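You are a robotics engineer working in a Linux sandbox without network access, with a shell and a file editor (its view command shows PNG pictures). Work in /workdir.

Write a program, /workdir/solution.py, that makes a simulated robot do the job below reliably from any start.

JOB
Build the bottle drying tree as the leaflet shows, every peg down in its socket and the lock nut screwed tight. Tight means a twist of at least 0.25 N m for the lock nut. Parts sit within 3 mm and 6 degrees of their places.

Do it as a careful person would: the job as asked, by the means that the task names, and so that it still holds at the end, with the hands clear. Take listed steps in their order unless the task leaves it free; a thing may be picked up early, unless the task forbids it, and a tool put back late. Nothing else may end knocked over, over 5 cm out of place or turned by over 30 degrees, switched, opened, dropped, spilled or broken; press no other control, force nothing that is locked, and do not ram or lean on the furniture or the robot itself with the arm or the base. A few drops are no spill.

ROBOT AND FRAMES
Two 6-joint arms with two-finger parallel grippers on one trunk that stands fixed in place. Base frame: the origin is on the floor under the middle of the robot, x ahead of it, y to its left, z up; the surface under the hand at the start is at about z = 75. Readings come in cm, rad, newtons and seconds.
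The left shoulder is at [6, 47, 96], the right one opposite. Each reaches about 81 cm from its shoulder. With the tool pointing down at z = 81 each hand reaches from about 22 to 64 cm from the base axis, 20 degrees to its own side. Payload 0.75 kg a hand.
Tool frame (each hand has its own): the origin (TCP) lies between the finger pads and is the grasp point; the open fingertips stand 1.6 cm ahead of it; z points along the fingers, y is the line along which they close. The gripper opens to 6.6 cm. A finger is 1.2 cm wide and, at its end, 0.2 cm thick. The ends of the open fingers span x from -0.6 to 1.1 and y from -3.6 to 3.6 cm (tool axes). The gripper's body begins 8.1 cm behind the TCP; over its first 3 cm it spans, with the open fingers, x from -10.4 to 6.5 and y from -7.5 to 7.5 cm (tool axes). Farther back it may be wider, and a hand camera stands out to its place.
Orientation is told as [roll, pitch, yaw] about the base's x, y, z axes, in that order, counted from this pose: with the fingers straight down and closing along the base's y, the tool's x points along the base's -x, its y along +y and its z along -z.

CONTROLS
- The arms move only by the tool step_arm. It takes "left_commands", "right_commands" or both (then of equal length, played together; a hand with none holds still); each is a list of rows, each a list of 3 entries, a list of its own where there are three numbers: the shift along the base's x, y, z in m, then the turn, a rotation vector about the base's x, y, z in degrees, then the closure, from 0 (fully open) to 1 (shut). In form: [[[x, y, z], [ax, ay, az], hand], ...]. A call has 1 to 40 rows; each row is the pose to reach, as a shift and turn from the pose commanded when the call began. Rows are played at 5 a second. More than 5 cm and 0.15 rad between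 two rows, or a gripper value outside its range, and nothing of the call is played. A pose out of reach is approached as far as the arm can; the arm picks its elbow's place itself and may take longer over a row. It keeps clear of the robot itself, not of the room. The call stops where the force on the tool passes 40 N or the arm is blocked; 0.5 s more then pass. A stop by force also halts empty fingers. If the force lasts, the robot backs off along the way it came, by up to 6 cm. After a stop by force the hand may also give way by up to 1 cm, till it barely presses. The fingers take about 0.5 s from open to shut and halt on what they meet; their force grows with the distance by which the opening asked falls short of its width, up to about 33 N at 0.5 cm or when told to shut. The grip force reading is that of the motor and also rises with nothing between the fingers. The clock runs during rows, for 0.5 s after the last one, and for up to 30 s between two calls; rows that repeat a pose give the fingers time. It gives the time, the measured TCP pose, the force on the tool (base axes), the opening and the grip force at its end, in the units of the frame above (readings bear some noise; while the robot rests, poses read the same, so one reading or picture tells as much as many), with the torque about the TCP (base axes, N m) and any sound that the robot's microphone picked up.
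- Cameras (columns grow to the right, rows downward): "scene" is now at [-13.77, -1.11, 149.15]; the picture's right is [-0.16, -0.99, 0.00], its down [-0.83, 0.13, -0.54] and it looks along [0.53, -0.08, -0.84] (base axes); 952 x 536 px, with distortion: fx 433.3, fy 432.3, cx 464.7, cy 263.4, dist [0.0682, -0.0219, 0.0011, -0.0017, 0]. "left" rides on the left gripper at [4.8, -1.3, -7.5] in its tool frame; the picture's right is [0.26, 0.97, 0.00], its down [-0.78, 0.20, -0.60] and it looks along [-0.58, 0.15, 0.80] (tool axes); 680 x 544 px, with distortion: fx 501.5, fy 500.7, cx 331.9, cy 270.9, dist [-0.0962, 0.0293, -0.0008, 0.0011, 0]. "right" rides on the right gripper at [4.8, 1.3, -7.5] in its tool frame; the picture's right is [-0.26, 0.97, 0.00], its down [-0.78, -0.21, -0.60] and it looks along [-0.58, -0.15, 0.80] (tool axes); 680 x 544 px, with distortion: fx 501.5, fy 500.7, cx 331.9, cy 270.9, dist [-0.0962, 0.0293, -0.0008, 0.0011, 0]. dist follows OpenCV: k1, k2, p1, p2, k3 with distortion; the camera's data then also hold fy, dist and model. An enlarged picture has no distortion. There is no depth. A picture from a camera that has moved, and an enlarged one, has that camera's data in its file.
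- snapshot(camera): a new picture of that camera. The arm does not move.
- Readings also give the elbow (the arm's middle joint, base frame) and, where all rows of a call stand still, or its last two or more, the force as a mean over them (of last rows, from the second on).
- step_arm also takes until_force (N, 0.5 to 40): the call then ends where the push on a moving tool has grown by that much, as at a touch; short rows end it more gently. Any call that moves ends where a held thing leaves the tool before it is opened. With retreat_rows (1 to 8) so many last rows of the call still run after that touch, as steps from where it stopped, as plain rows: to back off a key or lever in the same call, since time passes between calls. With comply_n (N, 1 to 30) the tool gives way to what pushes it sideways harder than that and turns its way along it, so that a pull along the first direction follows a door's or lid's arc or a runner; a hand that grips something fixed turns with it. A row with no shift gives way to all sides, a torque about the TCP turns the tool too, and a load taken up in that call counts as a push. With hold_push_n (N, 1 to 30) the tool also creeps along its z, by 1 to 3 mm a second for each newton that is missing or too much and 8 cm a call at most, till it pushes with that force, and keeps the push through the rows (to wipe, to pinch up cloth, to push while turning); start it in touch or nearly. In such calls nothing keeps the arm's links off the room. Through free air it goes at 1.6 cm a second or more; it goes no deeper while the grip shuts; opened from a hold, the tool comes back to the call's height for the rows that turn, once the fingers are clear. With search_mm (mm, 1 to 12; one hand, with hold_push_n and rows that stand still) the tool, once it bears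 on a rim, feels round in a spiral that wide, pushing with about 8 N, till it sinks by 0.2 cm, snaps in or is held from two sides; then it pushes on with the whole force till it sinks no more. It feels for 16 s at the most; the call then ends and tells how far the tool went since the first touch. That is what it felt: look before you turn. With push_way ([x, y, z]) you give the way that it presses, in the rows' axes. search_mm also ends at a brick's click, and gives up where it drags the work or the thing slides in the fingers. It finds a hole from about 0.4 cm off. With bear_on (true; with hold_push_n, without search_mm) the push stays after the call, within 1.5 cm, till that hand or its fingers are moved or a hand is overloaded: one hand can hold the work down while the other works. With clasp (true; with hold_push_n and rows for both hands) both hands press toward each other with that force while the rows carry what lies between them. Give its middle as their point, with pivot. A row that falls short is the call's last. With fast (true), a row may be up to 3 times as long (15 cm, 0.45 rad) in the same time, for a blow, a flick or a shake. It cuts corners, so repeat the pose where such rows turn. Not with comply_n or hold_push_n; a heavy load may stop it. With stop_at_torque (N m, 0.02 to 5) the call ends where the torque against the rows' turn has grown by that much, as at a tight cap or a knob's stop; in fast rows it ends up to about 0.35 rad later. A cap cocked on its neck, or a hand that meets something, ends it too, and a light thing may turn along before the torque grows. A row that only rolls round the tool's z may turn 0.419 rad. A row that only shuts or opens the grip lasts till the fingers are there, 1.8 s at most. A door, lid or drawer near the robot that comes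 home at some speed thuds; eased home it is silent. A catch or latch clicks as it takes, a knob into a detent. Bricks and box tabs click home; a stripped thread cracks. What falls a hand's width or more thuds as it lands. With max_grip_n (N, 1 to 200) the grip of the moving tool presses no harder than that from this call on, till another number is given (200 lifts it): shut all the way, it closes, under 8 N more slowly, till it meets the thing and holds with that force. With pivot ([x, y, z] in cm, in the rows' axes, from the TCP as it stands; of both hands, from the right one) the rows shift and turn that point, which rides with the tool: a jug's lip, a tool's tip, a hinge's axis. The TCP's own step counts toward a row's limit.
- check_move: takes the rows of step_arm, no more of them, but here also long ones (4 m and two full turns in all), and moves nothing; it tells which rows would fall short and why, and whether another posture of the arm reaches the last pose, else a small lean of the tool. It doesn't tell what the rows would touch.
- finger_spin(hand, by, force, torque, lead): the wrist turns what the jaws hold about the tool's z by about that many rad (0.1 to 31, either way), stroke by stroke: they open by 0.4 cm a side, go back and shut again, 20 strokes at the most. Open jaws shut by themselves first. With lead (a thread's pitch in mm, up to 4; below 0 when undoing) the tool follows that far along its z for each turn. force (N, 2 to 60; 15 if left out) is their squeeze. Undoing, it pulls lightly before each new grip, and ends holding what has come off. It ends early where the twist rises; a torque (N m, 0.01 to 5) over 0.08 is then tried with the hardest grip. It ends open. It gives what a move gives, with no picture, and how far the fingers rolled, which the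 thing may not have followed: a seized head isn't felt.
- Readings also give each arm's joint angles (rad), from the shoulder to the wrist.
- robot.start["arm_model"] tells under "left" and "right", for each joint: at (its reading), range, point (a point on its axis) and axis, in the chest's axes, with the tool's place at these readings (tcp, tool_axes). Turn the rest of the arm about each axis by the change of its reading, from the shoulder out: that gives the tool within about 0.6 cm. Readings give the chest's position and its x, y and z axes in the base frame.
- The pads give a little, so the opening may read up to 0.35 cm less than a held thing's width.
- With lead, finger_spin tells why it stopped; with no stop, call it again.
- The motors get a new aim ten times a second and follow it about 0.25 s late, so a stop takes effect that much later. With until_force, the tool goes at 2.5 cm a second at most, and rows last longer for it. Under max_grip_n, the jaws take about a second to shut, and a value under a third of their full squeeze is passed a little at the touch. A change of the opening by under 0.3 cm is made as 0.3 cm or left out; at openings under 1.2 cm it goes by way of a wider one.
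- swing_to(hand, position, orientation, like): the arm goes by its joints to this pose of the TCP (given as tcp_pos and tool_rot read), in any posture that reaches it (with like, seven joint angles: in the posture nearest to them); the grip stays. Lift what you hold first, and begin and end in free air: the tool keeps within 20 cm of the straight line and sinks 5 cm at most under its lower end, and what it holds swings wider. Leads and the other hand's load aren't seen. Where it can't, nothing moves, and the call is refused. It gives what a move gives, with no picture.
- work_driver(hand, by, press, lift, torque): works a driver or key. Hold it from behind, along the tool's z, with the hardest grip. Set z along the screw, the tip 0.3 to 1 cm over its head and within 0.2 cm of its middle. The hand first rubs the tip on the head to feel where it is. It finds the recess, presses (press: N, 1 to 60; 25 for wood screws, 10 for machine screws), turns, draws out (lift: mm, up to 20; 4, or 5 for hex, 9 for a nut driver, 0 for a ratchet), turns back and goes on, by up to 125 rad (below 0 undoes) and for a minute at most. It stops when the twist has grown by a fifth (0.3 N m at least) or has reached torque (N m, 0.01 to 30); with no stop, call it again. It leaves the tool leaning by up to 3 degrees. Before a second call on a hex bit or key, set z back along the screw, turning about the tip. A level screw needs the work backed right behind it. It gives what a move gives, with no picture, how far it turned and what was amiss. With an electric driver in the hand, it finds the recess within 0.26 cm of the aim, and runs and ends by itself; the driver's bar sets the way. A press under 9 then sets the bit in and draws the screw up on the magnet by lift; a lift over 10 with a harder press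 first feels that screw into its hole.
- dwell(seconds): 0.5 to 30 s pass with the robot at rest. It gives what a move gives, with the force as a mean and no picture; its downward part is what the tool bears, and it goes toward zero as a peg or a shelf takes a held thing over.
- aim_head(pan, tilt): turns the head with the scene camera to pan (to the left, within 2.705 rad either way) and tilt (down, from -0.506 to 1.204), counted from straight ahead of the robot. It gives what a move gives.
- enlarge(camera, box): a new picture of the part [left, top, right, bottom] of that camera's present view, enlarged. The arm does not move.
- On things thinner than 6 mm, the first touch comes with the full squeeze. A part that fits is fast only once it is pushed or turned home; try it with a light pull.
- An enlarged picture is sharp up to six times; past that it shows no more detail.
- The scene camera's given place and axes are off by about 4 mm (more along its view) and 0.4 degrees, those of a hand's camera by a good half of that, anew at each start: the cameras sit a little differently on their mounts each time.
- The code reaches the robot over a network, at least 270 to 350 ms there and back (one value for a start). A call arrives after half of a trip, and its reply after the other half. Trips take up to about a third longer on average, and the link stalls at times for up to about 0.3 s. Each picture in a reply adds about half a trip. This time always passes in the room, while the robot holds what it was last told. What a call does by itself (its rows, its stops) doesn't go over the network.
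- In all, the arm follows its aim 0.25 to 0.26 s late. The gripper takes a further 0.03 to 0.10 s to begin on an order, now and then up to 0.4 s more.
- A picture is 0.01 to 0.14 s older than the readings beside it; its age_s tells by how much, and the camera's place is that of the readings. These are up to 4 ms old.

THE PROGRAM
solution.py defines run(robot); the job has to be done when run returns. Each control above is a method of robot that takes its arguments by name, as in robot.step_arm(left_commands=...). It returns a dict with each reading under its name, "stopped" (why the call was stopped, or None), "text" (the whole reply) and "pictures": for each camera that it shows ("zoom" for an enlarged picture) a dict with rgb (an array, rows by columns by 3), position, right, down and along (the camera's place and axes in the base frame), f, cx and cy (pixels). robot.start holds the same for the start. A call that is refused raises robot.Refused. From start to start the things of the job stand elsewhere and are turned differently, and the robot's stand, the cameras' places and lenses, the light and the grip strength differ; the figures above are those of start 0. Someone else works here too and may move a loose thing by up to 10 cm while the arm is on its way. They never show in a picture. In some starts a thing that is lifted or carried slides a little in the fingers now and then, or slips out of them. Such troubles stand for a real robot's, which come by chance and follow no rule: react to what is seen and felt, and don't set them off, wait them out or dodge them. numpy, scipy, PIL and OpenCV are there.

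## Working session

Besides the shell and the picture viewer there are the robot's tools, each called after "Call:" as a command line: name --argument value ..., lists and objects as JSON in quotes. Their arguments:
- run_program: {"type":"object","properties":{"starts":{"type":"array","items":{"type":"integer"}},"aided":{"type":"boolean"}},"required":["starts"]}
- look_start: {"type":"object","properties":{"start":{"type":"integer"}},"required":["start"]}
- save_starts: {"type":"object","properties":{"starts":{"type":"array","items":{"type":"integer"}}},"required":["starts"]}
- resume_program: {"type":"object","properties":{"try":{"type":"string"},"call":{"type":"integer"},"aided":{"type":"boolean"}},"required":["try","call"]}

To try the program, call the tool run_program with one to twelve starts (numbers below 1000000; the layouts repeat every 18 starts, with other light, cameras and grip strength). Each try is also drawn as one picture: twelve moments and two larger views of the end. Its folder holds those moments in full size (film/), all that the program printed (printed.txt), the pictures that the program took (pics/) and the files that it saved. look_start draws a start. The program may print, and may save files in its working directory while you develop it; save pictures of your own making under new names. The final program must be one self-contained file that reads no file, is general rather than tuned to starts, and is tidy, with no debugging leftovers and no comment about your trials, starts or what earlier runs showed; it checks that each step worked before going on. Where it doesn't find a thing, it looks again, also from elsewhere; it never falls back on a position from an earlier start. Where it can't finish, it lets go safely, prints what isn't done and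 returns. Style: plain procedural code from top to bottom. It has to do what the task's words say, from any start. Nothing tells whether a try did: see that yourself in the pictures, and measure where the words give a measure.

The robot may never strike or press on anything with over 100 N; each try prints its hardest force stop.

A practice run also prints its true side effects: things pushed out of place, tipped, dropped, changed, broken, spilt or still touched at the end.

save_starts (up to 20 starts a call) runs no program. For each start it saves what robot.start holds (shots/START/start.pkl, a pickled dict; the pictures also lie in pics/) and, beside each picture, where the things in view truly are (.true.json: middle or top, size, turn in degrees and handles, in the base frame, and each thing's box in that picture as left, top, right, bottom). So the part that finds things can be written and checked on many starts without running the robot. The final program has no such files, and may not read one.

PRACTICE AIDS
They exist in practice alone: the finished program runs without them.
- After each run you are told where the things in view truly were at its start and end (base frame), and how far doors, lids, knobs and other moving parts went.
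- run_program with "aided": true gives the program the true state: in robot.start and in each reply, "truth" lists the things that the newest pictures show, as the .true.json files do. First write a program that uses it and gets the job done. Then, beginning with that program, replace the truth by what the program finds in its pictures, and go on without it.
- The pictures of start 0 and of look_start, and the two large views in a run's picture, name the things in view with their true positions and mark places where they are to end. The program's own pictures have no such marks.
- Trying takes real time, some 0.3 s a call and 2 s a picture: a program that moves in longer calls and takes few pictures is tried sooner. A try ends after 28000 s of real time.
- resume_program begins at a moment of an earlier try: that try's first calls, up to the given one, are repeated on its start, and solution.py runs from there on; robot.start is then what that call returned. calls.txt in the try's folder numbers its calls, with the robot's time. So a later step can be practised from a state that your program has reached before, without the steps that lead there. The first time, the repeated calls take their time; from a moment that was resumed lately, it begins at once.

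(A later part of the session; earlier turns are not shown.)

```bash
cd /workdir; cat src/15_arm_model.py src/18_belief.py src/30_motion.py src/35_planning.py src/40_steps.py
```

```text
# ---------------------------------------------------------------- the arms' model

SIDE = {"left": -1, "right": 1}
UPPER, BEND, FORE, HAND = 30.585, 0.196, 30.0, 19.98
LOWEST = np.array([-2.9, -1.7, 0.48, -2.2, 0.28, -2.95])
HIGHEST = np.array([2.9, 1.17, 2.75, 2.2, 2.1, 2.95])
TOOL_DOWN = np.diag([-1.0, 1.0, -1.0])


def shoulder(hand):
    return np.array([6.0, -47.0 * SIDE[hand], 96.0])


def links(hand, joints):
    """The tool's pose, and each joint's axis and a point on it."""
    swing = rot(Z * SIDE[hand] * joints[0])
    fore = swing @ rot(Y * (joints[1] + joints[2]))
    rolled = fore @ rot(Z * SIDE[hand] * joints[3])
    axes = rolled @ rot(Y * joints[4]) @ rot(Z * SIDE[hand] * joints[5])
    elbow = shoulder(hand) + UPPER * (swing @ rot(Y * (joints[1] + BEND)))[:, 2]
    wrist = elbow + FORE * fore[:, 2]
    ways = [SIDE[hand] * Z, swing[:, 1], swing[:, 1], SIDE[hand] * fore[:, 2], rolled[:, 1], SIDE[hand] * axes[:, 2]]
    return frame(wrist + HAND * axes[:, 2], axes), np.array(ways), np.array([shoulder(hand)] * 2 + [elbow] + [wrist] * 3)


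def forward(hand, joints):
    return links(hand, joints)[0]


def backward(hand, pose):
    """The joint angles for a tool pose, with the elbow up and the wrist bent forward."""
    wrist = pose[:3, 3] - HAND * pose[:3, 2] - shoulder(hand)
    bend = np.arccos(np.clip((wrist @ wrist - UPPER ** 2 - FORE ** 2) / (2 * UPPER * FORE), -1, 1))
    lift = np.arctan2(norm(wrist[:2]), wrist[2]) - np.arctan2(FORE * np.sin(bend), UPPER + FORE * np.cos(bend))
    rest = (rot(Z * heading(wrist)) @ rot(Y * (lift + bend))).T @ pose[:3, :3]
    return np.array([SIDE[hand] * heading(wrist), lift - BEND, bend + BEND, SIDE[hand] * heading(rest[:, 2]),
                     np.arccos(np.clip(rest[2, 2], -1, 1)), SIDE[hand] * np.arctan2(rest[2, 1], -rest[2, 0])])


def tool_axes(azimuth, tilt):
    """The fingers point down, lifted by tilt toward the azimuth, and close level; the camera is below."""
    return rot(Z * azimuth) @ rot(Y * (np.pi - tilt))


def weight_torques(hand, joints):
    """How hard the arm's own weight turns each joint, in N m."""
    tool, ways, points = links(hand, joints)
    masses = np.array([0.8, 0.6, 1.0])
    middles = np.array([(points[1] + points[2]) / 2, (points[2] + points[3]) / 2, points[3] + 9 * tool[:3, 2]])
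    return np.array([0.0981 * masses[first:] @ np.cross(middles[first:] - point, -Z) @ way
                     for first, way, point in zip((0, 0, 1, 2, 2, 2), ways, points)])


def give(hand, joints, force, point):
    """How far each joint yields to a force, in N, at a point of the tool."""
    tool, ways, points = links(hand, joints)
    return np.array([6, 3.9, 2, 6, 7, 20]) * (np.cross(ways, place(tool, point) - points) @ force) / 1e5


def friction_lag(hand, joints, ways):
    """How far each joint's aim has to lie from the joint to keep it going this way (+1 or -1)."""
    torques = weight_torques(hand, joints)
    sag = -torques * [0, 3.4, 1.7, 5, 6, 0]
    drag = np.array([2.3, 7.8, 7.8, 1.8, 2.6, 2.0]) + np.abs(torques) * [0, 1.6, 0, 0, 0, 0]
    return (sag + ways * drag) / 1000


# ---------------------------------------------------------------- what is believed
# One Kalman filter holds the arms' joint errors, the cameras' mounts and the poses of all things.
# An item has six numbers in it: a shift and a turn from its anchor, which rides on its parent.

def doubt(shift, turn, pivot=np.eye(4)):
    """A pose's covariance from its errors along (cm) and about (degrees) the axes of a frame on it."""
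    axes = pivot[:3, :3]
    both = np.block([[axes, np.cross(pivot[:3, 3], axes.T).T], [0 * axes, axes]])
    return both @ np.diag(np.r_[np.ones(3) * shift, np.ones(3) * turn * DEG] ** 2) @ both.T


def new_slot(job, cov):
    count = len(job["mean"])
    job["mean"], job["cov"] = np.r_[job["mean"], np.zeros(6)], block_diag(job["cov"], cov)
    return slice(count, count + 6)


def clear_slot(job, slot, cov):
    job["mean"][slot], job["cov"][slot], job["cov"][:, slot] = 0, 0, 0
    job["cov"][slot, slot] = cov


def new_item(job, parent, anchor, cov, **fields):
    return dict(fields, parent=parent, anchor=anchor, slot=new_slot(job, cov))


def attach(job, item, parent, pose, cov):
    """Starts the item anew at this pose, riding on the parent."""
    item.update(parent=parent, anchor=inv(pose_of(job, parent)) @ pose)
    clear_slot(job, item["slot"], cov)


def loosen(job, item, cov):
    job["cov"][item["slot"], item["slot"]] += cov


def joint_error(job, arm):
    return job["mean"][arm["offset"]] + job["mean"][arm["wobble"]]


def joints_of(job, arm):
    return arm["read"] + joint_error(job, arm)


def pose_of(job, item):
    if item is None:
        return np.eye(4)
    if "hand" in item:
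        return forward(item["hand"], joints_of(job, item))
    twist = job["mean"][item["slot"]]
    return pose_of(job, item["parent"]) @ item["anchor"] @ frame(twist[:3], rot(twist[3:]))


def screws(job, item):
    """How the item moves (at the base's origin, and its turn) with each of the filter's numbers."""
    if item is None:
        return np.zeros((6, len(job["mean"])))
    if "hand" in item:
        motion = screws(job, None)
        _, ways, points = links(item["hand"], joints_of(job, item))
        motion[:, item["offset"]] = motion[:, item["wobble"]] = np.c_[np.cross(points, ways), ways].T
        return motion
    motion = screws(job, item["parent"])
    ways = (pose_of(job, item["parent"]) @ item["anchor"])[:3, :3].T
    motion[:, item["slot"]] = np.block([[ways, 0 * ways], [np.cross(pose_of(job, item)[:3, 3], ways), ways]]).T
    return motion


def scatter(job, item, other, point):
    """The error to expect, along each base axis, between two items at a point."""
    motion = screws(job, item) - screws(job, other)
    motion = motion[:3] + np.cross(motion[3:].T, point).T
    return np.sqrt(np.diag(motion @ job["cov"] @ motion.T))


# ---------------------------------------------------------------- moving the arms
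# Joint angles are the true ones unless they are called "read" or "aim".

WOBBLE = np.diag(np.array([0.001, 0.0015, 0.0015, 0.002, 0.002, 0.002]) ** 2)
OPENING = 6.6


class Trouble(Exception):
    """A step has not worked."""


def check(condition, trouble):
    if not condition:
        raise Trouble(trouble)


def read_pose(reply, hand):
    return frame(reply[hand + "_tcp_pos"], Rotation.from_euler("xyz", reply[hand + "_tool_rot"]).as_matrix() @ TOOL_DOWN)


def take_in(job, reply):
    for hand, arm in job["arms"].items():
        read = backward(hand, read_pose(reply, hand))
        if np.abs(read - arm["read"]).max() > 0.05:
            clear_slot(job, arm["wobble"], WOBBLE)
        else:
            job["cov"][arm["wobble"], arm["wobble"]] += np.diag(np.minimum(np.abs(read - arm["read"]), 0.0005) ** 2)
        arm.update(read=read, width=reply[hand + "_grip_width"])
    job["reply"] = reply
    return reply


def new_job(robot):
    job = {"robot": robot, "mean": np.zeros(0), "cov": np.zeros((0, 0)), "all": [], "things": [], "arms": {}, "cameras": {},
           "tight": False}
    for hand in SIDE:
        arm = job["arms"][hand] = {
            "hand": hand, "read": np.zeros(6), "aim": None, "ways": np.ones(6), "lag": np.zeros((2, 6)), "closure": 0.0,
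            "calibrated": False,
            "offset": new_slot(job, np.diag((np.array([1, 1, 1, 3, 3, 3]) * DEG) ** 2)), "wobble": new_slot(job, WOBBLE)}
        mount = inv(read_pose(robot.start, hand)) @ told_pose(robot.start["pictures"][hand])
        job["cameras"][hand] = new_item(job, arm, mount, doubt(0.15, 0.25))
    job["cameras"]["scene"] = new_item(job, None, np.eye(4), doubt([0.35, 0.35, 0.6], 0.4))
    take_in(job, robot.start)
    new_things(job)
    return job


def look(job, name, around=None, radius=0.0):
    """A view of that camera; given a point, an enlarged one that reaches by the radius round it."""
    camera = job["cameras"][name]
    if around is None:
        return make_view(job, camera, job["robot"].snapshot(camera=name)["pictures"][name])
    whole = job["overview"]
    follow(job, [whole])
    pixel, depth = project(whole, around)
    size = np.array(whole["rgb"].shape[1::-1])
    half = size / 2 * np.clip(2 * radius * whole["focal"][1] / depth[0] / size[1], 1 / 6, 1)
    middle = np.clip(pixel[0], half, size - half)
    box = [int(value) for value in (*(middle - half), *(middle + half))]
    return make_view(job, camera, job["robot"].enlarge(camera=name, box=box)["pictures"]["zoom"])


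def aim_head(job, pan, tilt):
    take_in(job, job["robot"].aim_head(pan=pan, tilt=tilt))
    picture, camera = job["robot"].snapshot(camera="scene")["pictures"]["scene"], job["cameras"]["scene"]
    camera["anchor"] = told_pose(picture)
    job["overview"] = make_view(job, camera, picture)


def aim_for(job, arm, joints, ways):
    learnt = np.where(ways > 0, arm["lag"][0], arm["lag"][1])
    return joints - joint_error(job, arm) + friction_lag(arm["hand"], joints, ways) + learnt


def swing(job, arm, joints):
    """Goes through free air by the robot's own planning, after which the arm's aim is known."""
    arm["ways"] = np.where(joints > joints_of(job, arm), 1.0, -1.0)
    aim = aim_for(job, arm, joints, arm["ways"])
    pose = forward(arm["hand"], aim)
    take_in(job, job["robot"].swing_to(
        hand=arm["hand"], position=pose[:3, 3].tolist(), like=np.insert(aim, 2, 0).tolist(),
        orientation=Rotation.from_matrix(pose[:3, :3] @ TOOL_DOWN).as_euler("xyz").tolist()))
    arm["aim"] = aim


def play(job, arm, aims, **options):
    """Plays joint aims as rows, with more rows between those that lie too far apart."""
    hand, rows = arm["hand"], []
    for start, end in zip([arm["aim"], *aims], aims):
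        step = twist_to(forward(hand, start), forward(hand, end))
        count = int(max(norm(step[:3]) / 4.4, norm(step[3:]) / 0.135)) + 1
        rows += list(np.linspace(start, end, count + 1)[1:])
    for batch in np.array_split(rows, (len(rows) - 1) // 40 + 1):
        twists = [twist_to(forward(hand, arm["aim"]), forward(hand, aim)) for aim in batch]
        commands = [[(twist[:3] / 100).tolist(), (twist[3:] / DEG).tolist(), arm["closure"]] for twist in twists]
        reply = take_in(job, job["robot"].step_arm(**{hand + "_commands": commands}, **options))
        arm["aim"] = batch[-1]
        if reply["stopped"]:
            arm["aim"] = arm["read"].copy()
            raise Trouble(f"the {hand} arm was stopped: {reply['stopped']}")


def glide(job, arm, path, free=True, **options):
    """Follows joint angles, one set a row, leading each joint by its friction. In free air it learns that lead."""
    aims, last, moving = [], joints_of(job, arm), np.zeros(6, bool)
    for joints in path:
        going = np.abs(joints - last) > 0.0012
        arm["ways"] = np.where(going, np.sign(joints - last), arm["ways"])
        last, moving = np.where(going, joints, last), moving | going
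        aims.append(np.where(moving, aim_for(job, arm, joints, arm["ways"]), arm["aim"]))
    play(job, arm, aims + aims[-1:], **options)
    if free:
        miss = np.clip(path[-1] - joints_of(job, arm), -0.01, 0.01) * moving
        arm["lag"] += 0.7 * miss * [arm["ways"] > 0, arm["ways"] < 0]


def line(job, arm, goal, pace=0.6, start=None):
    """The joint angles along a straight way to a pose, pace cm a row."""
    start = pose_of(job, arm) if start is None else start
    twist = twist_to(start, goal)
    count = int(max(norm(twist[:3]), 25 * norm(twist[3:])) / pace) + 1
    return [backward(arm["hand"], nudge(start, twist * (i + 1) / count)) for i in range(count)]


def go(job, arm, goal, pace=0.6, **options):
    glide(job, arm, line(job, arm, goal, pace), **options)


def bear(job, arm, poses, forces, point, **options):
    """Follows tool poses, one a row, while a point of the tool exerts a force (N, along the base's axes)."""
    path = [backward(arm["hand"], pose) for pose in poses]
    forces = np.broadcast_to(forces, (len(path), 3))
    glide(job, arm, [joints + give(arm["hand"], joints, force, point) for joints, force in zip(path, forces)], False, **options)


def settle(job, arm, goal, within=0.1, point=(0, 0, 0), tries=6):
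    """Corrects the arm till a point of the tool is that near to where the goal has it; gives the miss."""
    for attempt in range(tries + 1):
        pose = pose_of(job, arm)
        miss = max(norm(place(pose, point) - place(goal, point)), 8 * norm(twist_to(pose, goal)[3:]))
        if miss < within or attempt == tries:
            return miss
        glide(job, arm, line(job, arm, goal, 1.0))


def set_grip(job, arm, width, **options):
    arm["closure"] = float(np.clip(1 - width / OPENING, 0, 1))
    play(job, arm, [arm["aim"]] * 2, **options)


# ---------------------------------------------------------------- planning

PAD = np.array([0, 0, 0.7])


def other_arm(job, arm):
    return job["arms"]["left" if arm["hand"] == "right" else "right"]


def surroundings(job, arm, but=()):
    """What this arm has to keep off, and what it carries (in its tool frame), as balls."""
    balls, load, tool = [], [np.zeros((0, 4))], inv(pose_of(job, arm))
    other, left_out = other_arm(job, arm), set(map(id, but))
    for thing in job["things"]:
        if rides_on(thing, arm):
            load.append(moved(thing["shape"], tool @ pose_of(job, thing))["balls"][::3])
        elif id(thing) not in left_out:
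            balls.append(moved(thing["shape"], pose_of(job, thing))["balls"])
    if id(other) not in left_out:
        pose, _, points = links(other["hand"], joints_of(job, other))
        knobs = [(0, y, -8.5) for y in (-5, 0, 5)] + [(-9, 0, -11.5), (3.5, 0, -8), (0, 0, -3), (-1, 0, -14)]
        knobs = np.vstack([place(pose, knobs), np.linspace(points[2], points[3], 7)])
        balls.append(np.c_[knobs, np.full(len(knobs), 4.0)])
    return {"hand": arm["hand"], "balls": np.vstack(balls), "load": np.vstack(load), "board": pose_of(job, job["board"])}


def floor_under(room, points):
    """The height of what lies under points: the board, the table, unknown things far out, or the robot's stand."""
    local = np.abs(place(inv(room["board"]), points))
    out = np.maximum(local[:, 0] - SIZE["board_x"], local[:, 1] - SIZE["board_y"])
    floor = room["board"][2, 3] - SIZE["board_h"] * (out > 0.4) + np.clip(1.3 * (local[:, 1] - SIZE["board_y"] - 14), 0, 24)
    return np.where(points[:, 0] < 17, np.maximum(floor, 90), floor)


@functools.cache
def gripper_body(hand, width):
    blocks = gripper_blocks(hand, width)
    return np.vstack(blocks), np.array([hull(block) for block in blocks])


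def clearance(room, pose, width, loaded=False):
    """The least gap between the gripper at this pose, and perhaps its load, and the surroundings."""
    corners, solids = gripper_body(room["hand"], round(width, 1))
    corners, balls = place(pose, corners), room["balls"]
    gaps = [np.min(corners[:, 2] - floor_under(room, corners)), 6.0]
    local = place(inv(pose), balls[:, :3])
    near = np.all(np.abs(local - [-3, 0, -5]) < [14, 13, 21], axis=1)
    if near.any():
        reach = (solids[..., :3] @ local[near].T + solids[..., 3:]).max(1)
        gaps.append(np.min(reach - balls[near, 3]))
    if loaded and len(room["load"]):
        load = place(pose, room["load"][:, :3])
        gaps.append(np.min(load[:, 2] - room["load"][:, 3] - floor_under(room, load)))
        if near.any():
            gaps.append(np.min(cdist(load, balls[near, :3]) - balls[near, 3] - room["load"][:, 3:]))
    return float(min(gaps))


def ease(hand, pose):
    """How far, in rad, the arm at this pose is from the nearest of its limits."""
    joints = backward(hand, pose)
    wrist = pose[:3, 3] - HAND * pose[:3, 2] - shoulder(hand)
    short = min(UPPER + FORE - norm(wrist), norm(wrist[:2]) - 14, 0)
    return float(min(np.min(joints - LOWEST), np.min(HIGHEST - joints))) + short / 10


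def merit(room, pose, width, needed=0.25):
    """Rates a pose by its reach and clearance: 0 where both are ample, below -10 where it can't be taken."""
    reach = ease(room["hand"], pose)
    if reach < 0:
        return -20 + 10 * reach
    gap = clearance(room, pose, width) - needed
    return -20 + gap if gap < 0 else -2 * np.exp(-reach / 0.12) - 2 * np.exp(-gap / 0.4)


def arc(start, goal, first, last, count):
    """Joint angles from start to goal, easing in and out, with the shoulder drawn up on the way."""
    t = np.linspace(0, 1, count + 1)[1:, None]
    lift = 3 * t * (1 - t) * ((1 - t) * first + t * last)
    return start + (3 - 2 * t) * t * t * (goal - start) - lift * np.eye(6)[1]


def way_out(room, pose, width):
    """Joint angles along the shortest straight way from a tight place into the open."""
    least, back = clearance(room, pose, width, True), -pose[:3, 2]
    home = unit((shoulder(room["hand"]) - pose[:3, 3]) * [1, 1, 0])
    ways = [(min(least, 3), [pose])]
    for way in (back, Z, home, back + Z, back + home, Z + home):
        poses, gap = [pose], least
        while gap < 3 and len(poses) < 10:
            poses = poses + [frame(1.3 * unit(way)) @ poses[-1]]
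            gap = clearance(room, poses[-1], width, True)
            if gap < least - 0.15 or ease(room["hand"], poses[-1]) < -0.05:
                break
            ways.append((min(gap, 3) - 0.03 * len(poses), poses))
    return [backward(room["hand"], step) for step in max(ways, key=lambda way: way[0])[1]]


def route(room, begin, goal, width):
    """Joint angles along the lowest arc that is clear, leaving and entering tight places straight; None if there is none."""
    hand = room["hand"]
    leave, enter = (way_out(room, pose, width) for pose in (begin, goal))
    start, end = leave[-1], enter[-1]
    wanted = min(2.5, *(clearance(room, forward(hand, joints), width, True) - 0.1 for joints in (start, end)))
    best, chosen = min(wanted, 0.6), None
    for lifts in sorted(itertools.product((0, 0.12, 0.3, 0.55, 0.9), repeat=2), key=sum):
        poses = [forward(hand, joints) for joints in (start, *arc(start, end, *lifts, 10))]
        steps = [twist_to(a, b) for a, b in zip(poses, poses[1:])]
        count = int(10 * max(max(norm(step[:3]) / 3.6, norm(step[3:]) / 0.12) for step in steps)) + 3
        path = arc(start, end, *lifts, 2 * count)
        gap = min(clearance(room, forward(hand, joints), width, True) for joints in path)
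        if gap >= best and path[:, 1].min() > LOWEST[1]:
            best, chosen = gap, [*leave[1:], *path[1::2], *enter[::-1]]
            if gap >= wanted:
                break
    return chosen


def rest_pose(hand):
    return frame([28, -56 * SIDE[hand], 108], tool_axes(-0.4 * SIDE[hand], 0))


def travel(job, arm, goal, may_ask=True):
    """Takes the tool to a pose by a clear way; if need be, the other arm makes room first."""
    check(ease(arm["hand"], goal) > -0.1, f"a pose is out of the {arm['hand']} arm's reach")
    other, room = other_arm(job, arm), surroundings(job, arm)
    begin, path = pose_of(job, arm), None
    for stops in ([], [frame(18 * Z) @ begin], [rest_pose(arm["hand"])], [frame(10 * Z) @ begin, frame(10 * Z) @ goal]):
        if path is None and all(ease(arm["hand"], stop) > 0 for stop in stops):
            legs = [route(room, a, b, arm["width"]) for a, b in zip([begin, *stops], [*stops, goal])]
            path = sum(legs, []) if all(legs) else None
    crowded = norm(pose_of(job, other)[:3, 3] - goal[:3, 3]) < 12
    if may_ask and (path is None or crowded):
        travel(job, other, rest_pose(other["hand"]), False)
        return travel(job, arm, goal, False)
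    check(path is not None, f"there is no clear way for the {arm['hand']} arm")
    glide(job, arm, path)


# ---------------------------------------------------------------- looking

def observe(job, names, needed=(), around=None, radius=7.0, enough=0.58):
    """Takes a picture with each camera and fits all parts to them; the scene camera enlarges round a point.

    Tells whether the pictures agree with the belief, and show the needed things."""
    views = [look(job, name, around if name == "scene" else None, radius) for name in names]
    parts = [thing for thing in job["things"] if is_part(thing)]
    held = [[part] for part in parts if "hand" in part["parent"]]
    groups = [[part for part in parts if "hand" not in part["parent"]], *held]
    result = None
    for wanted in (0.74, 0.68, enough):
        result = fit(job, views, groups, result and result["mean"])
        if agreement(parts) > max(wanted, enough) and result["surprise"] < 80 and all(one["match"] > 0.5 for one in needed):
            adopt(job, result)
            return True
    return False


def gaze(job, arm, point, azimuth, tilt, distance):
    """The tool pose that puts a point into the open part of the hand camera's view."""
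    axes = tool_axes(azimuth, tilt)
    lens = job["cameras"][arm["hand"]]["anchor"][:3, 3]
    return frame(point - axes @ (lens + distance * unit([-0.5, -0.1 * SIDE[arm["hand"]], 0.86])), axes)


def watch(job, arm, point, distance=26, slant=30):
    """Sets a hand where its camera has the point in view, at about that tilt of the tool in degrees."""
    room, toward = surroundings(job, arm), heading(point - shoulder(arm["hand"]))
    goals = [(merit(room, pose, OPENING, 2.5) - abs(turn) / 100 - abs(tilt - slant) / 100 - extra / 10, tilt, turn, extra, pose)
             for tilt in range(-10, 46, 10) for turn in (-25, 0, 25) for extra in (0, 6)
             for pose in [gaze(job, arm, point, toward + turn * DEG, tilt * DEG, distance + extra)]]
    if max(goals)[0] > -10 and norm(twist_to(pose_of(job, arm), max(goals)[-1])) > 2:
        travel(job, arm, max(goals)[-1], False)
    if arm["closure"] and held_by(job, arm) is None:
        set_grip(job, arm, OPENING)


def held_by(job, arm):
    return next((thing for thing in job["things"] if thing["parent"] is arm), None)


def rest(job):
    for hand, arm in job["arms"].items():
        if norm(twist_to(pose_of(job, arm), rest_pose(hand))) > 2:
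            travel(job, arm, rest_pose(hand))


def hunt(job, with_hands=True):
    """Looks for all lost things: over the whole board, then closer, then with the hands' cameras."""
    board = pose_of(job, job["board"])
    find_lost(job, [look(job, "scene", place(board, [-7, y, z]), 23) for y, z in ((-27, 3), (0, 6), (25, 3))], 0.6)
    if missing(job):
        find_lost(job, [look(job, "scene", place(board, [x, y, 2]), 13) for x in (-19, 0) for y in (-34, -12, 12, 34)], 0.55)
    for y, x in itertools.product((-26, -8, 8, 26), (-17, 0)):
        if missing(job) and with_hands:
            arm = job["arms"]["left" if y > 0 else "right"]
            rest(job)
            watch(job, arm, place(board, [x, y, 0]), 34, -10)
            find_lost(job, [look(job, arm["hand"])], 0.55)


def survey(job):
    """Clears the view and finds the board with the things on it."""
    for hand, arm in job["arms"].items():
        swing(job, arm, backward(hand, rest_pose(hand)))
    for pan, tilt in ((-0.1, 0.8), (0.1, 0.7), (-0.3, 0.7), (0, 0.95)):
        aim_head(job, pan, tilt)
        find_at_patches(job, [job["overview"]], [job["base"]], 0.4)
        if not job["base"]["lost"]:
            find_board(job)
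            hunt(job, False)
            break
    check(not job["base"]["lost"], "the base is not found")


def calibrate(job, arm):
    """Learns the arm's joint errors from three views of the base in different postures."""
    point = pose_of(job, job["base"])[:3, 3] + 9 * Z
    toward, views = heading(point - shoulder(arm["hand"])), 0
    for turn, tilt in ((0, 15), (-28, 25), (28, 25), (0, 35), (-14, 10), (14, 10)):
        goal = gaze(job, arm, point, toward + turn * DEG, tilt * DEG, 36)
        if views < 3 and merit(surroundings(job, arm), goal, OPENING, 3) > -10:
            travel(job, arm, goal)
            loosen(job, job["base"], doubt(0, [0, 0, 3]))
            views += observe(job, [arm["hand"]], [job["base"]], enough=0.66)
    travel(job, arm, rest_pose(arm["hand"]))
    check(views >= 2, f"the {arm['hand']} camera does not find the base")
    arm["calibrated"] = True
```

```bash
cd /workdir; cat src/50_handling.py w/debug.py
```

```text
# ---------------------------------------------------------------- taking and letting go

WIDTH = {"ring": 3.7, "red": 4.0, "green": 4.0, "long": 1.2, "short": 1.2, "nut": 4.5, "base": 0.95}
FULL_GRIP = 200


def grip_at(height, azimuth, tilt):
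    """The tool's pose in a part's frame, with the pads on the part's axis."""
    return frame(height * Z, tool_axes(azimuth, tilt)) @ frame(-PAD)


def grip_of(job, arm, part):
    return inv(pose_of(job, part)) @ pose_of(job, arm)


def origin_in_tool(job, arm, part):
    return inv(grip_of(job, arm, part))[:3, 3]


def grips(arm, part):
    return abs(arm["width"] + 0.15 - WIDTH[part["kind"]]) < 0.45


def height_over(job, part, mouth):
    return place(inv(mouth), pose_of(job, part)[:3, 3])[2]


def jostle(job, thing, shift=0.2, turn=2.0):
    """Allows for the thing, or what it rides on, having been shifted and turned a little on the board."""
    while thing["parent"] is not job["board"]:
        thing = thing["parent"]
    loosen(job, thing, doubt([shift, shift, 0.01], [0.05, 0.05, turn]))


def seek(job, arm, thing):
    """Gives up the belief in a thing's place; a single part on the board is looked for with the hand's camera."""
    single = thing["parent"] is job["board"] and thing is not job["base"]
    if single:
        watch(job, arm, pose_of(job, thing)[:3, 3], 28, 0)
    mislay(job, thing)
    if single:
        find_at_patches(job, [look(job, arm["hand"])], [thing], 0.6)


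def approach(job, arm, thing, grip, opening, cameras):
    """Looks at the thing from close by and brings the open fingers round it."""
    set_grip(job, arm, opening)
    travel(job, arm, pose_of(job, thing) @ grip @ frame(-5.5 * Z))
    jostle(job, thing)
    if not observe(job, cameras, [thing]):
        seek(job, arm, thing)
        raise Trouble(f"the {NAME[thing['kind']]} is not where it was")
    for back, within in ((2.5, 0.2), (0, 0.12)):
        goal = pose_of(job, thing) @ grip @ frame(-back * Z)
        go(job, arm, goal)
        settle(job, arm, goal, within, PAD, 3)


def shut_on(job, arm, part):
    """Shuts the fingers, which centre the part between them; it then rides on the hand."""
    set_grip(job, arm, 0)
    check(grips(arm, part), f"the fingers have missed the {NAME[part['kind']]}")
    pads, tool = grip_of(job, arm, part) @ frame(PAD), pose_of(job, arm)
    axis, point = pads[2, :3], place(inv(pads), pads[2, 3] * Z)
    centring = frame(point * [1, 0, 1], turn_onto(axis, axis * [1, 0, 1])) @ frame(-point)
    attach(job, part, arm, tool @ frame(PAD) @ centring @ inv(pads), doubt([0.15, 0.04, 0.15], [1.5, 3, 1.5], pads))
    loosen(job, part, doubt(0, [0, 0, 4]))


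def pick(job, arm, part, grip, opening):
    approach(job, arm, part, grip, opening, [arm["hand"]])
    part["haunts"] = [haunt(job, part["parent"], pose_of(job, part))]
    shut_on(job, arm, part)
    part["taken at"] = pose_of(job, arm)
    go(job, arm, frame(3.5 * Z) @ part["taken at"], free=False)
    check(grips(arm, part), f"the {NAME[part['kind']]} has slipped out of the fingers")


def put_back(job, arm):
    """Sets a held part down where it was taken."""
    part = held_by(job, arm)
    travel(job, arm, frame(3.5 * Z) @ part["taken at"])
    go(job, arm, frame(0.1 * Z) @ part["taken at"], 0.3, free=False)
    set_grip(job, arm, min(WIDTH[part["kind"]] + 2, OPENING))
    set_lost(job, part, True)
    go(job, arm, pose_of(job, arm) @ frame(-5 * Z))


def look_at_held(job, arm, part, cameras=("left", "right")):
    """Finds how the part sits in the fingers, in which it may have slid."""
    check(grips(arm, part), f"the {NAME[part['kind']]} has slipped out of the fingers")
    for slack in (1, 5):
        loosen(job, part, slack ** 2 * doubt([0.1, 0.02, 0.1], [0.5, 2, 0.5], grip_of(job, arm, part) @ frame(PAD)))
        if observe(job, cameras, [part], pose_of(job, part)[:3, 3]):
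            return
    raise Trouble(f"the {NAME[part['kind']]} is not seen at its place")


def hover(job, arm, part, pose):
    goal = pose @ grip_of(job, arm, part)
    go(job, arm, goal, 0.4)
    settle(job, arm, goal, 0.1, origin_in_tool(job, arm, part), 3)


def press(job, arm, part, poses, forces):
    """Leads the held part through poses, pressing it down with these forces."""
    grip = grip_of(job, arm, part)
    bear(job, arm, [pose @ grip for pose in poses], -np.outer(forces, Z), origin_in_tool(job, arm, part))


# ---------------------------------------------------------------- rings and hubs

GRIP_HEIGHT = {"ring": 1.4, "red": 3.7, "green": 3.7}
THICKNESS = {"ring": SIZE["ring_h"], "red": SIZE["hub_h"], "green": SIZE["hub_h"]}


def stack_top(job):
    return SIZE["collar_h"] + sum(THICKNESS.get(thing["kind"], 0) for thing in job["all"] if thing["placed"])


def on_post(job, height, yaw=0.0):
    return pose_of(job, job["base"]) @ frame(height * Z, rot(Z * yaw))


def way_down(job, room, kind, grip):
    """The best of a part's four turns on the post: a rating, the turn, and how low the hand can guide the part."""
    ways, toward = [], heading(on_post(job, 0)[:3, 3] - shoulder(room["hand"]))
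    for yaw in np.arange(4) * 90 * DEG:
        low, rating = SIZE["stud_h"] + 1.2, 0.0
        for height in np.linspace(low, stack_top(job) + 0.15, 14):
            tool = on_post(job, height, yaw) @ grip
            reach = ease(room["hand"], tool)
            if reach < 0.02 or clearance(room, tool, WIDTH[kind] + 1.2) < 0.45:
                break
            low, rating = height, min(rating, -2 * np.exp(-reach / 0.12))
        fall, askew = low - stack_top(job), abs(wrap(heading(tool[:3, 2]) - toward))
        ways.append((rating - 0.2 * fall - 0.5 * max(0, fall - 4) - askew - 20 * (low > SIZE["post_h"] - 2), yaw, low))
    return max(ways)


def plan_sleeve(job, arm, kind):
    """Chooses a part of the kind and the grip on it."""
    room, plans = surroundings(job, arm), []
    azimuths = np.arange(45 if kind == "red" else 0, 360, 10 if kind == "ring" else 90)
    for azimuth, tilt in itertools.product(azimuths * DEG, np.arange(25, 61, 5) * DEG):
        grip, down = grip_at(GRIP_HEIGHT[kind], azimuth, tilt), None
        for part in job["things"]:
            if part["kind"] == kind and not part["placed"]:
                rating = min(merit(room, pose_of(job, part) @ grip @ frame(-back * Z), OPENING) for back in (0, 5.5))
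                if rating > -10:
                    down = down or way_down(job, room, kind, grip)
                    plans.append((rating + down[0] - abs(tilt - 0.7), len(plans), part, grip))
    check(plans and max(plans)[0] > -20, f"no {NAME[kind]} is found within reach")
    return max(plans)[2:]


def show_ring(job, arm, ring):
    """Holds the ring so that the head's camera looks through its square hole, to learn its turn in the fingers."""
    room, grip, eye, goals = surroundings(job, arm), grip_of(job, arm, ring), job["overview"]["pose"][:3, 3], []
    hole = place(inv(grip), square(SIZE["hole"], SIZE["ring_h"]))
    for x, y, yaw, aside in itertools.product((30, 36), (-26, -18), np.arange(0, 360, 15) * DEG, (0.35, 0.45, 0.55)):
        point = np.array([x, y, BOARD_TOP + 19])
        tool = frame(point, turn_onto(Z, unit(eye - point) * (1 - aside) + Z * aside) @ rot(Z * yaw)) @ grip
        if not hidden(hole, place(inv(tool), eye), gripper_body(arm["hand"], WIDTH["ring"])[1][2:]).any():
            wrist = backward(arm["hand"], tool)[3:]
            goals.append((merit(room, tool, WIDTH["ring"], 3) - 0.3 * (abs(wrist[0]) + abs(wrist[2])) - aside, len(goals), tool))
    if goals and max(goals)[0] > -10:
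        travel(job, arm, max(goals)[2])
        look_at_held(job, arm, ring, ["right", "scene"])


def slip_on(job, arm, part, yaw):
    """Presses the part over the post's bevel, in a light grip in which it can shift to fit; tells whether it is on."""
    crown = on_post(job, SIZE["post_h"], yaw)
    hover(job, arm, part, frame(0.7 * Z) @ crown)
    press(job, arm, part, [frame(height * Z) @ crown for height in (0.3, 0.1, 0)], (0, 0, 2))
    set_grip(job, arm, 0, max_grip_n=7)
    press(job, arm, part, [crown] * 8, range(3, 11))
    set_grip(job, arm, 0, max_grip_n=FULL_GRIP)
    height = height_over(job, part, crown)
    if height < -0.4:
        press(job, arm, part, [frame((height - depth) * Z) @ crown for depth in (0, 0.3, 0.6, 0.9)], [5] * 4)
    return height_over(job, part, crown) < min(height - 0.5, -0.9)


def put_sleeve(job, kind):
    arm, base = job["arms"]["right"], job["base"]
    watch(job, job["arms"]["left"], on_post(job, SIZE["stud_h"])[:3, 3])
    if held_by(job, arm) is None:
        pick(job, arm, *plan_sleeve(job, arm, kind), OPENING)
    part = held_by(job, arm)
    if kind == "ring":
        show_ring(job, arm, part)
    rating, yaw, low = way_down(job, surroundings(job, arm), kind, grip_of(job, arm, part))
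    part["haunts"].append(haunt(job, base, on_post(job, stack_top(job), yaw), True))
    for _ in range(2 if rating > -20 else 0):
        travel(job, arm, on_post(job, SIZE["stud_h"] + 1.2, yaw) @ grip_of(job, arm, part))
        jostle(job, base, 0.1, 1)
        look_at_held(job, arm, part)
        if slip_on(job, arm, part, yaw):
            return lower_sleeve(job, arm, part, yaw, low)
        go(job, arm, on_post(job, SIZE["stud_h"] + 1.2, yaw) @ grip_of(job, arm, part), free=False)
    put_back(job, arm)
    raise Trouble(f"the {NAME[kind]} does not go over the post")


def lower_sleeve(job, arm, part, yaw, low):
    """Guides the part down the post as far as the hand can go, lets go and looks whether it is on the stack."""
    try:
        if low < height_over(job, part, on_post(job, 0)):
            go(job, arm, on_post(job, low, yaw) @ grip_of(job, arm, part), free=False)
    finally:
        set_grip(job, arm, WIDTH[part["kind"]] + 1.2)
        part["haunts"].append(haunt(job, job["base"], on_post(job, height_over(job, part, on_post(job, 0)), yaw)))
        attach(job, part, job["base"], on_post(job, stack_top(job), yaw), doubt([0.03, 0.03, 0.1], [0.3, 0.3, 1.5]))
        go(job, arm, pose_of(job, arm) @ frame(-6 * Z))
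        watch(job, arm, pose_of(job, part)[:3, 3])
        jostle(job, part, 0.3, 3)
        part["placed"] = observe(job, ["right", "left", "scene"], [part], pose_of(job, part)[:3, 3], 12)
        set_lost(job, part, not part["placed"])
    check(part["placed"], f"the {NAME[part['kind']]} is not down on the stack")


# ======== development only
import pickle, time, os
np.set_printoptions(precision=2,suppress=True,linewidth=200)
LOG=open('log.txt','w'); T0=time.time(); DBG={'n':0,'job':None}
def log(*a):
    j=DBG['job']; print('[%5.0f %5.0f]'%(j['reply']['time_s'] if j else 0,time.time()-T0),*a,file=LOG,flush=True)
_new_job=new_job
def new_job(robot):
    DBG['job']=_new_job(robot); return DBG['job']
def lean(job):
    return {k:v for k,v in job.items() if k not in('robot','overview','reply')}
_look=look; _fit=fit; _observe=observe
def fit(job,views,groups,start=None):
    k={'start':start}
    if not DBG.get('obs'): return _fit(job,views,groups,**k)
    DBG['n']+=start is None; n=DBG['n']; things=[t for g in groups for t in g]
    if start is None: dump('f%03d.pkl'%n,job,views,groups)
    before=[pose_of(job,t) for t in things]; cam=[v['pose'] for v in views]
    r=_fit(job,views,groups,**k); m=job['mean']; job['mean']=r['mean']; follow(job,views); o=[]
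    for t,b in zip(things,before):
        if t['seen']>150:
            d=twist_to(b,pose_of(job,t)); o.append('%s %.2f/%d'%(t['kind'],t['match'],t['seen'])+(' d%.2f,%.1f'%(norm(d[:3]),norm(d[3:])/DEG) if norm(d[:3])>.1 or norm(d[3:])>.02 else ''))
    log('fit',n,'surprise %.1f'%r['surprise'],'cam',' '.join('%.2f,%.2f'%(norm(twist_to(c,v['pose'])[:3]),norm(twist_to(c,v['pose'])[3:])/DEG) for c,v in zip(cam,views)),'|',' '.join(o))
    job['mean']=m; follow(job,views)
    return r
def observe(job,*a,**k):
    DBG['obs']=1
    try: r=_observe(job,*a,**k)
    finally: DBG['obs']=0
    if not r: log('  REJECTED')
    return r
_take_in=take_in
def take_in(job,reply):
    t=reply.get('text','')
    if reply.get('stopped') or 'sound' in t.lower() or 'heard' in t.lower(): log('  REPLY',reply.get('stopped'),[l for l in t.split('\n') if not l.startswith(('left_','right_','chest','head','time'))])
    return _take_in(job,reply)
_play=play; MOT=open('motion.txt','w')
def play(job,arm,aims,**k):
    try: return _play(job,arm,aims,**k)
    finally:
        h=arm['hand']; r=job['reply']
        print(r['time_s'],SIDE[h],int(bool(r['stopped']) or bool(k)),*np.round(np.r_[arm['aim'],arm['read'],arm['ways'],r[h+'_force'],r[h+'_moment'],joint_error(job,arm)],5),file=MOT,flush=True)
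def status(job,arm,goal=None,tag=''):
    h=arm['hand']; r=job['reply']; p=pose_of(job,arm)
    log(tag,h,'tcp',p[:3,3],'' if goal is None else 'miss %s %s'%(twist_to(goal,p)[:3],twist_to(goal,p)[3:]/DEG),'F',r[h+'_force'],'M',r[h+'_moment'],'w',arm['width'],'lead',np.round((arm['aim']-arm['read'])*1000).astype(int),''.join('+' if w>0 else '-' for w in arm['ways']))
def traced(name):
    f=globals()[name]
    def g(job,*a,**k):
        r=f(job,*a,**k); arm=next((x for x in a if isinstance(x,dict) and 'hand' in x),None); goal=next((x for x in a if isinstance(x,np.ndarray) and x.shape==(4,4)),None)
        if arm is not None: status(job,arm,goal,name+('' if r is None else ' %s'%np.round(r,2)))
        return r
    globals()[name]=g
for _n in ('travel','go','settle','set_grip'): traced(_n)
class Counted:
    def __init__(s,robot,n=0): s.r=robot; s.n=n; s.start=robot.start; s.Refused=robot.Refused
    def __getattr__(s,name):
        f=getattr(s.r,name)
        def g(**k):
            s.n+=1; return f(**k)
        return g
_new_job2=new_job
def new_job(robot): return _new_job2(Counted(robot))
START=int(os.getcwd().split('start')[-1].split('_')[0]) if 'start' in os.getcwd() else 0
def wrapf(name,after):
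    f=globals()[name]
    def g(job,*a,**k):
        t=time.process_time(); r=f(job,*a,**k); log(name.upper(),after(job,r,*a,**k),'cpu %.1f'%(time.process_time()-t)); return r
    globals()[name]=g
def _g(job,part,grip): P=pose_of(job,part); return '%s %s az %.0f tilt %.0f'%(part['kind'],P[:3,3],heading(-(P@grip)[:3,0])/DEG,angle(grip[:3,2],-Z)/DEG)
def _b(job): P=pose_of(job,job['base']); return 'base %s %.1f'%(P[:3,3],heading(P[:3,0])/DEG)
def _rel(job,part,M=None): P=inv(pose_of(job,job['base']) if M is None else M)@pose_of(job,part); return str(np.r_[P[:3,3],np.array([*P[:2,2],wrap(heading(P[:3,0]),np.pi/2)])/DEG])
wrapf('plan_sleeve',lambda job,r,arm,kind:_g(job,*r)+' down %s'%np.array(way_down(job,surroundings(job,arm),kind,r[1])))
wrapf('plan_peg',lambda job,r,*a:_g(job,*r))
wrapf('plan_nut',lambda job,r,*a:r[0]['hand']+' '+_g(job,*r[1:]))
wrapf('plan_turn',lambda job,r,arm,turn:'%.0f '%(turn/DEG)+('none' if r is None else '%.0f tilt %.0f'%(r[0]/DEG,angle(r[1][:3,2],-Z)/DEG)))
wrapf('plan_strokes',lambda job,r:'%s tilt %.0f'%(r[0]['hand'],r[1]/DEG))
_tb=turn_base; DBG['turns']=START
def turn_base(job,arm,turn,tool):
    DBG['turns']+=1; DBG['sway']=[(1.2,5,6,4),(1.0,8,6,4),(0.8,8,7.5,3),(1.4,7,6,4)][DBG['turns']%4]; a=on_post(job,0)
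    _tb(job,arm,turn,tool); d=twist_to(a,on_post(job,0)); log('TURNED',DBG['sway'],'level %.0f'%stack_top(job),'tilt %.0f'%(angle(tool[:3,2],-Z)/DEG),'asked %.0f got %.0f eff %.2f'%(turn/DEG,d[5]/DEG,d[5]/turn),'moved',d[:2],_b(job))
wrapf('look_at_held',lambda job,r,arm,part,*a:'%s %.2f pads %s rel %s'%(part['kind'],part['match'],np.r_[(grip_of(job,arm,part)@frame(PAD))[:3,3],heading(-grip_of(job,arm,part)[:3,0])/DEG,angle(grip_of(job,arm,part)[:3,2],-Z)/DEG],_rel(job,part)))
wrapf('press',lambda job,r,arm,part,*a:_rel(job,part)+' F %s'%job['reply'][arm['hand']+'_force'])
wrapf('slip_on',lambda job,r,*a:r)
wrapf('lower_sleeve',lambda job,r,arm,part,yaw,low:'%s %.2f low %.1f %s %s'%(part['kind'],part['match'],low,_rel(job,part),_b(job)))
wrapf('seat_peg',lambda job,r,arm,peg,hub,yaw:'%.2f %s %s'%(peg['match'],_rel(job,peg,in_socket(job,hub,peg['socket'],0)),_b(job)))
wrapf('stroke',lambda job,r,arm,h,az,tilt:'%s h %.2f %.0f..%.0f ended %.0f %s'%(r,h,az[0]/DEG,az[-1]/DEG,heading(pose_of(job,arm)[:3,2])/DEG,_b(job)))
wrapf('bear',lambda job,r,arm,poses,*a,**k:'miss %s M %s w %s'%(twist_to(poses[-1],pose_of(job,arm))*[1,1,1,57.3,57.3,57.3],job['reply'][arm['hand']+'_moment'],arm['width']))
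wrapf('hunt',lambda job,r,*a:'missing %s | '%[t['kind'] for t in missing(job)]+' '.join('%s %.2f %s'%(t['kind'],t.get('match',0),np.round(pose_of(job,t)[:2,3],1)) for t in job['things'] if t['parent'] is job['board']))
_find_lost=find_lost
def dump(name,job,views,groups):
    shapes=[t.pop('shape') for t in job['all']]; d=lean(job); d['overview']={k:v for k,v in job['overview'].items() if k in('camera','focal','centre','dist','pose')}
    V=[{k:(cv2.imencode('.png',v)[1] if k=='rgb' else v) for k,v in w.items() if k in('camera','rgb','focal','centre','dist','screens','pose')} for w in views]
    pickle.dump((d,V,groups),open(name,'wb'))
    for t,s in zip(job['all'],shapes): t['shape']=s
def find_lost(job,views,enough):
    DBG['n']+=1; dump('f%03d.pkl'%DBG['n'],job,views,[]); r=_find_lost(job,views,enough); log('find_lost',DBG['n'],[t['kind'] for t in missing(job)])
_next=next_step
def next_step(job,after):
    log('STEP',progress(job)+1,after)
    try: return _next(job,after)
    except Exception as e: log('TROUBLE',repr(e)); raise
```

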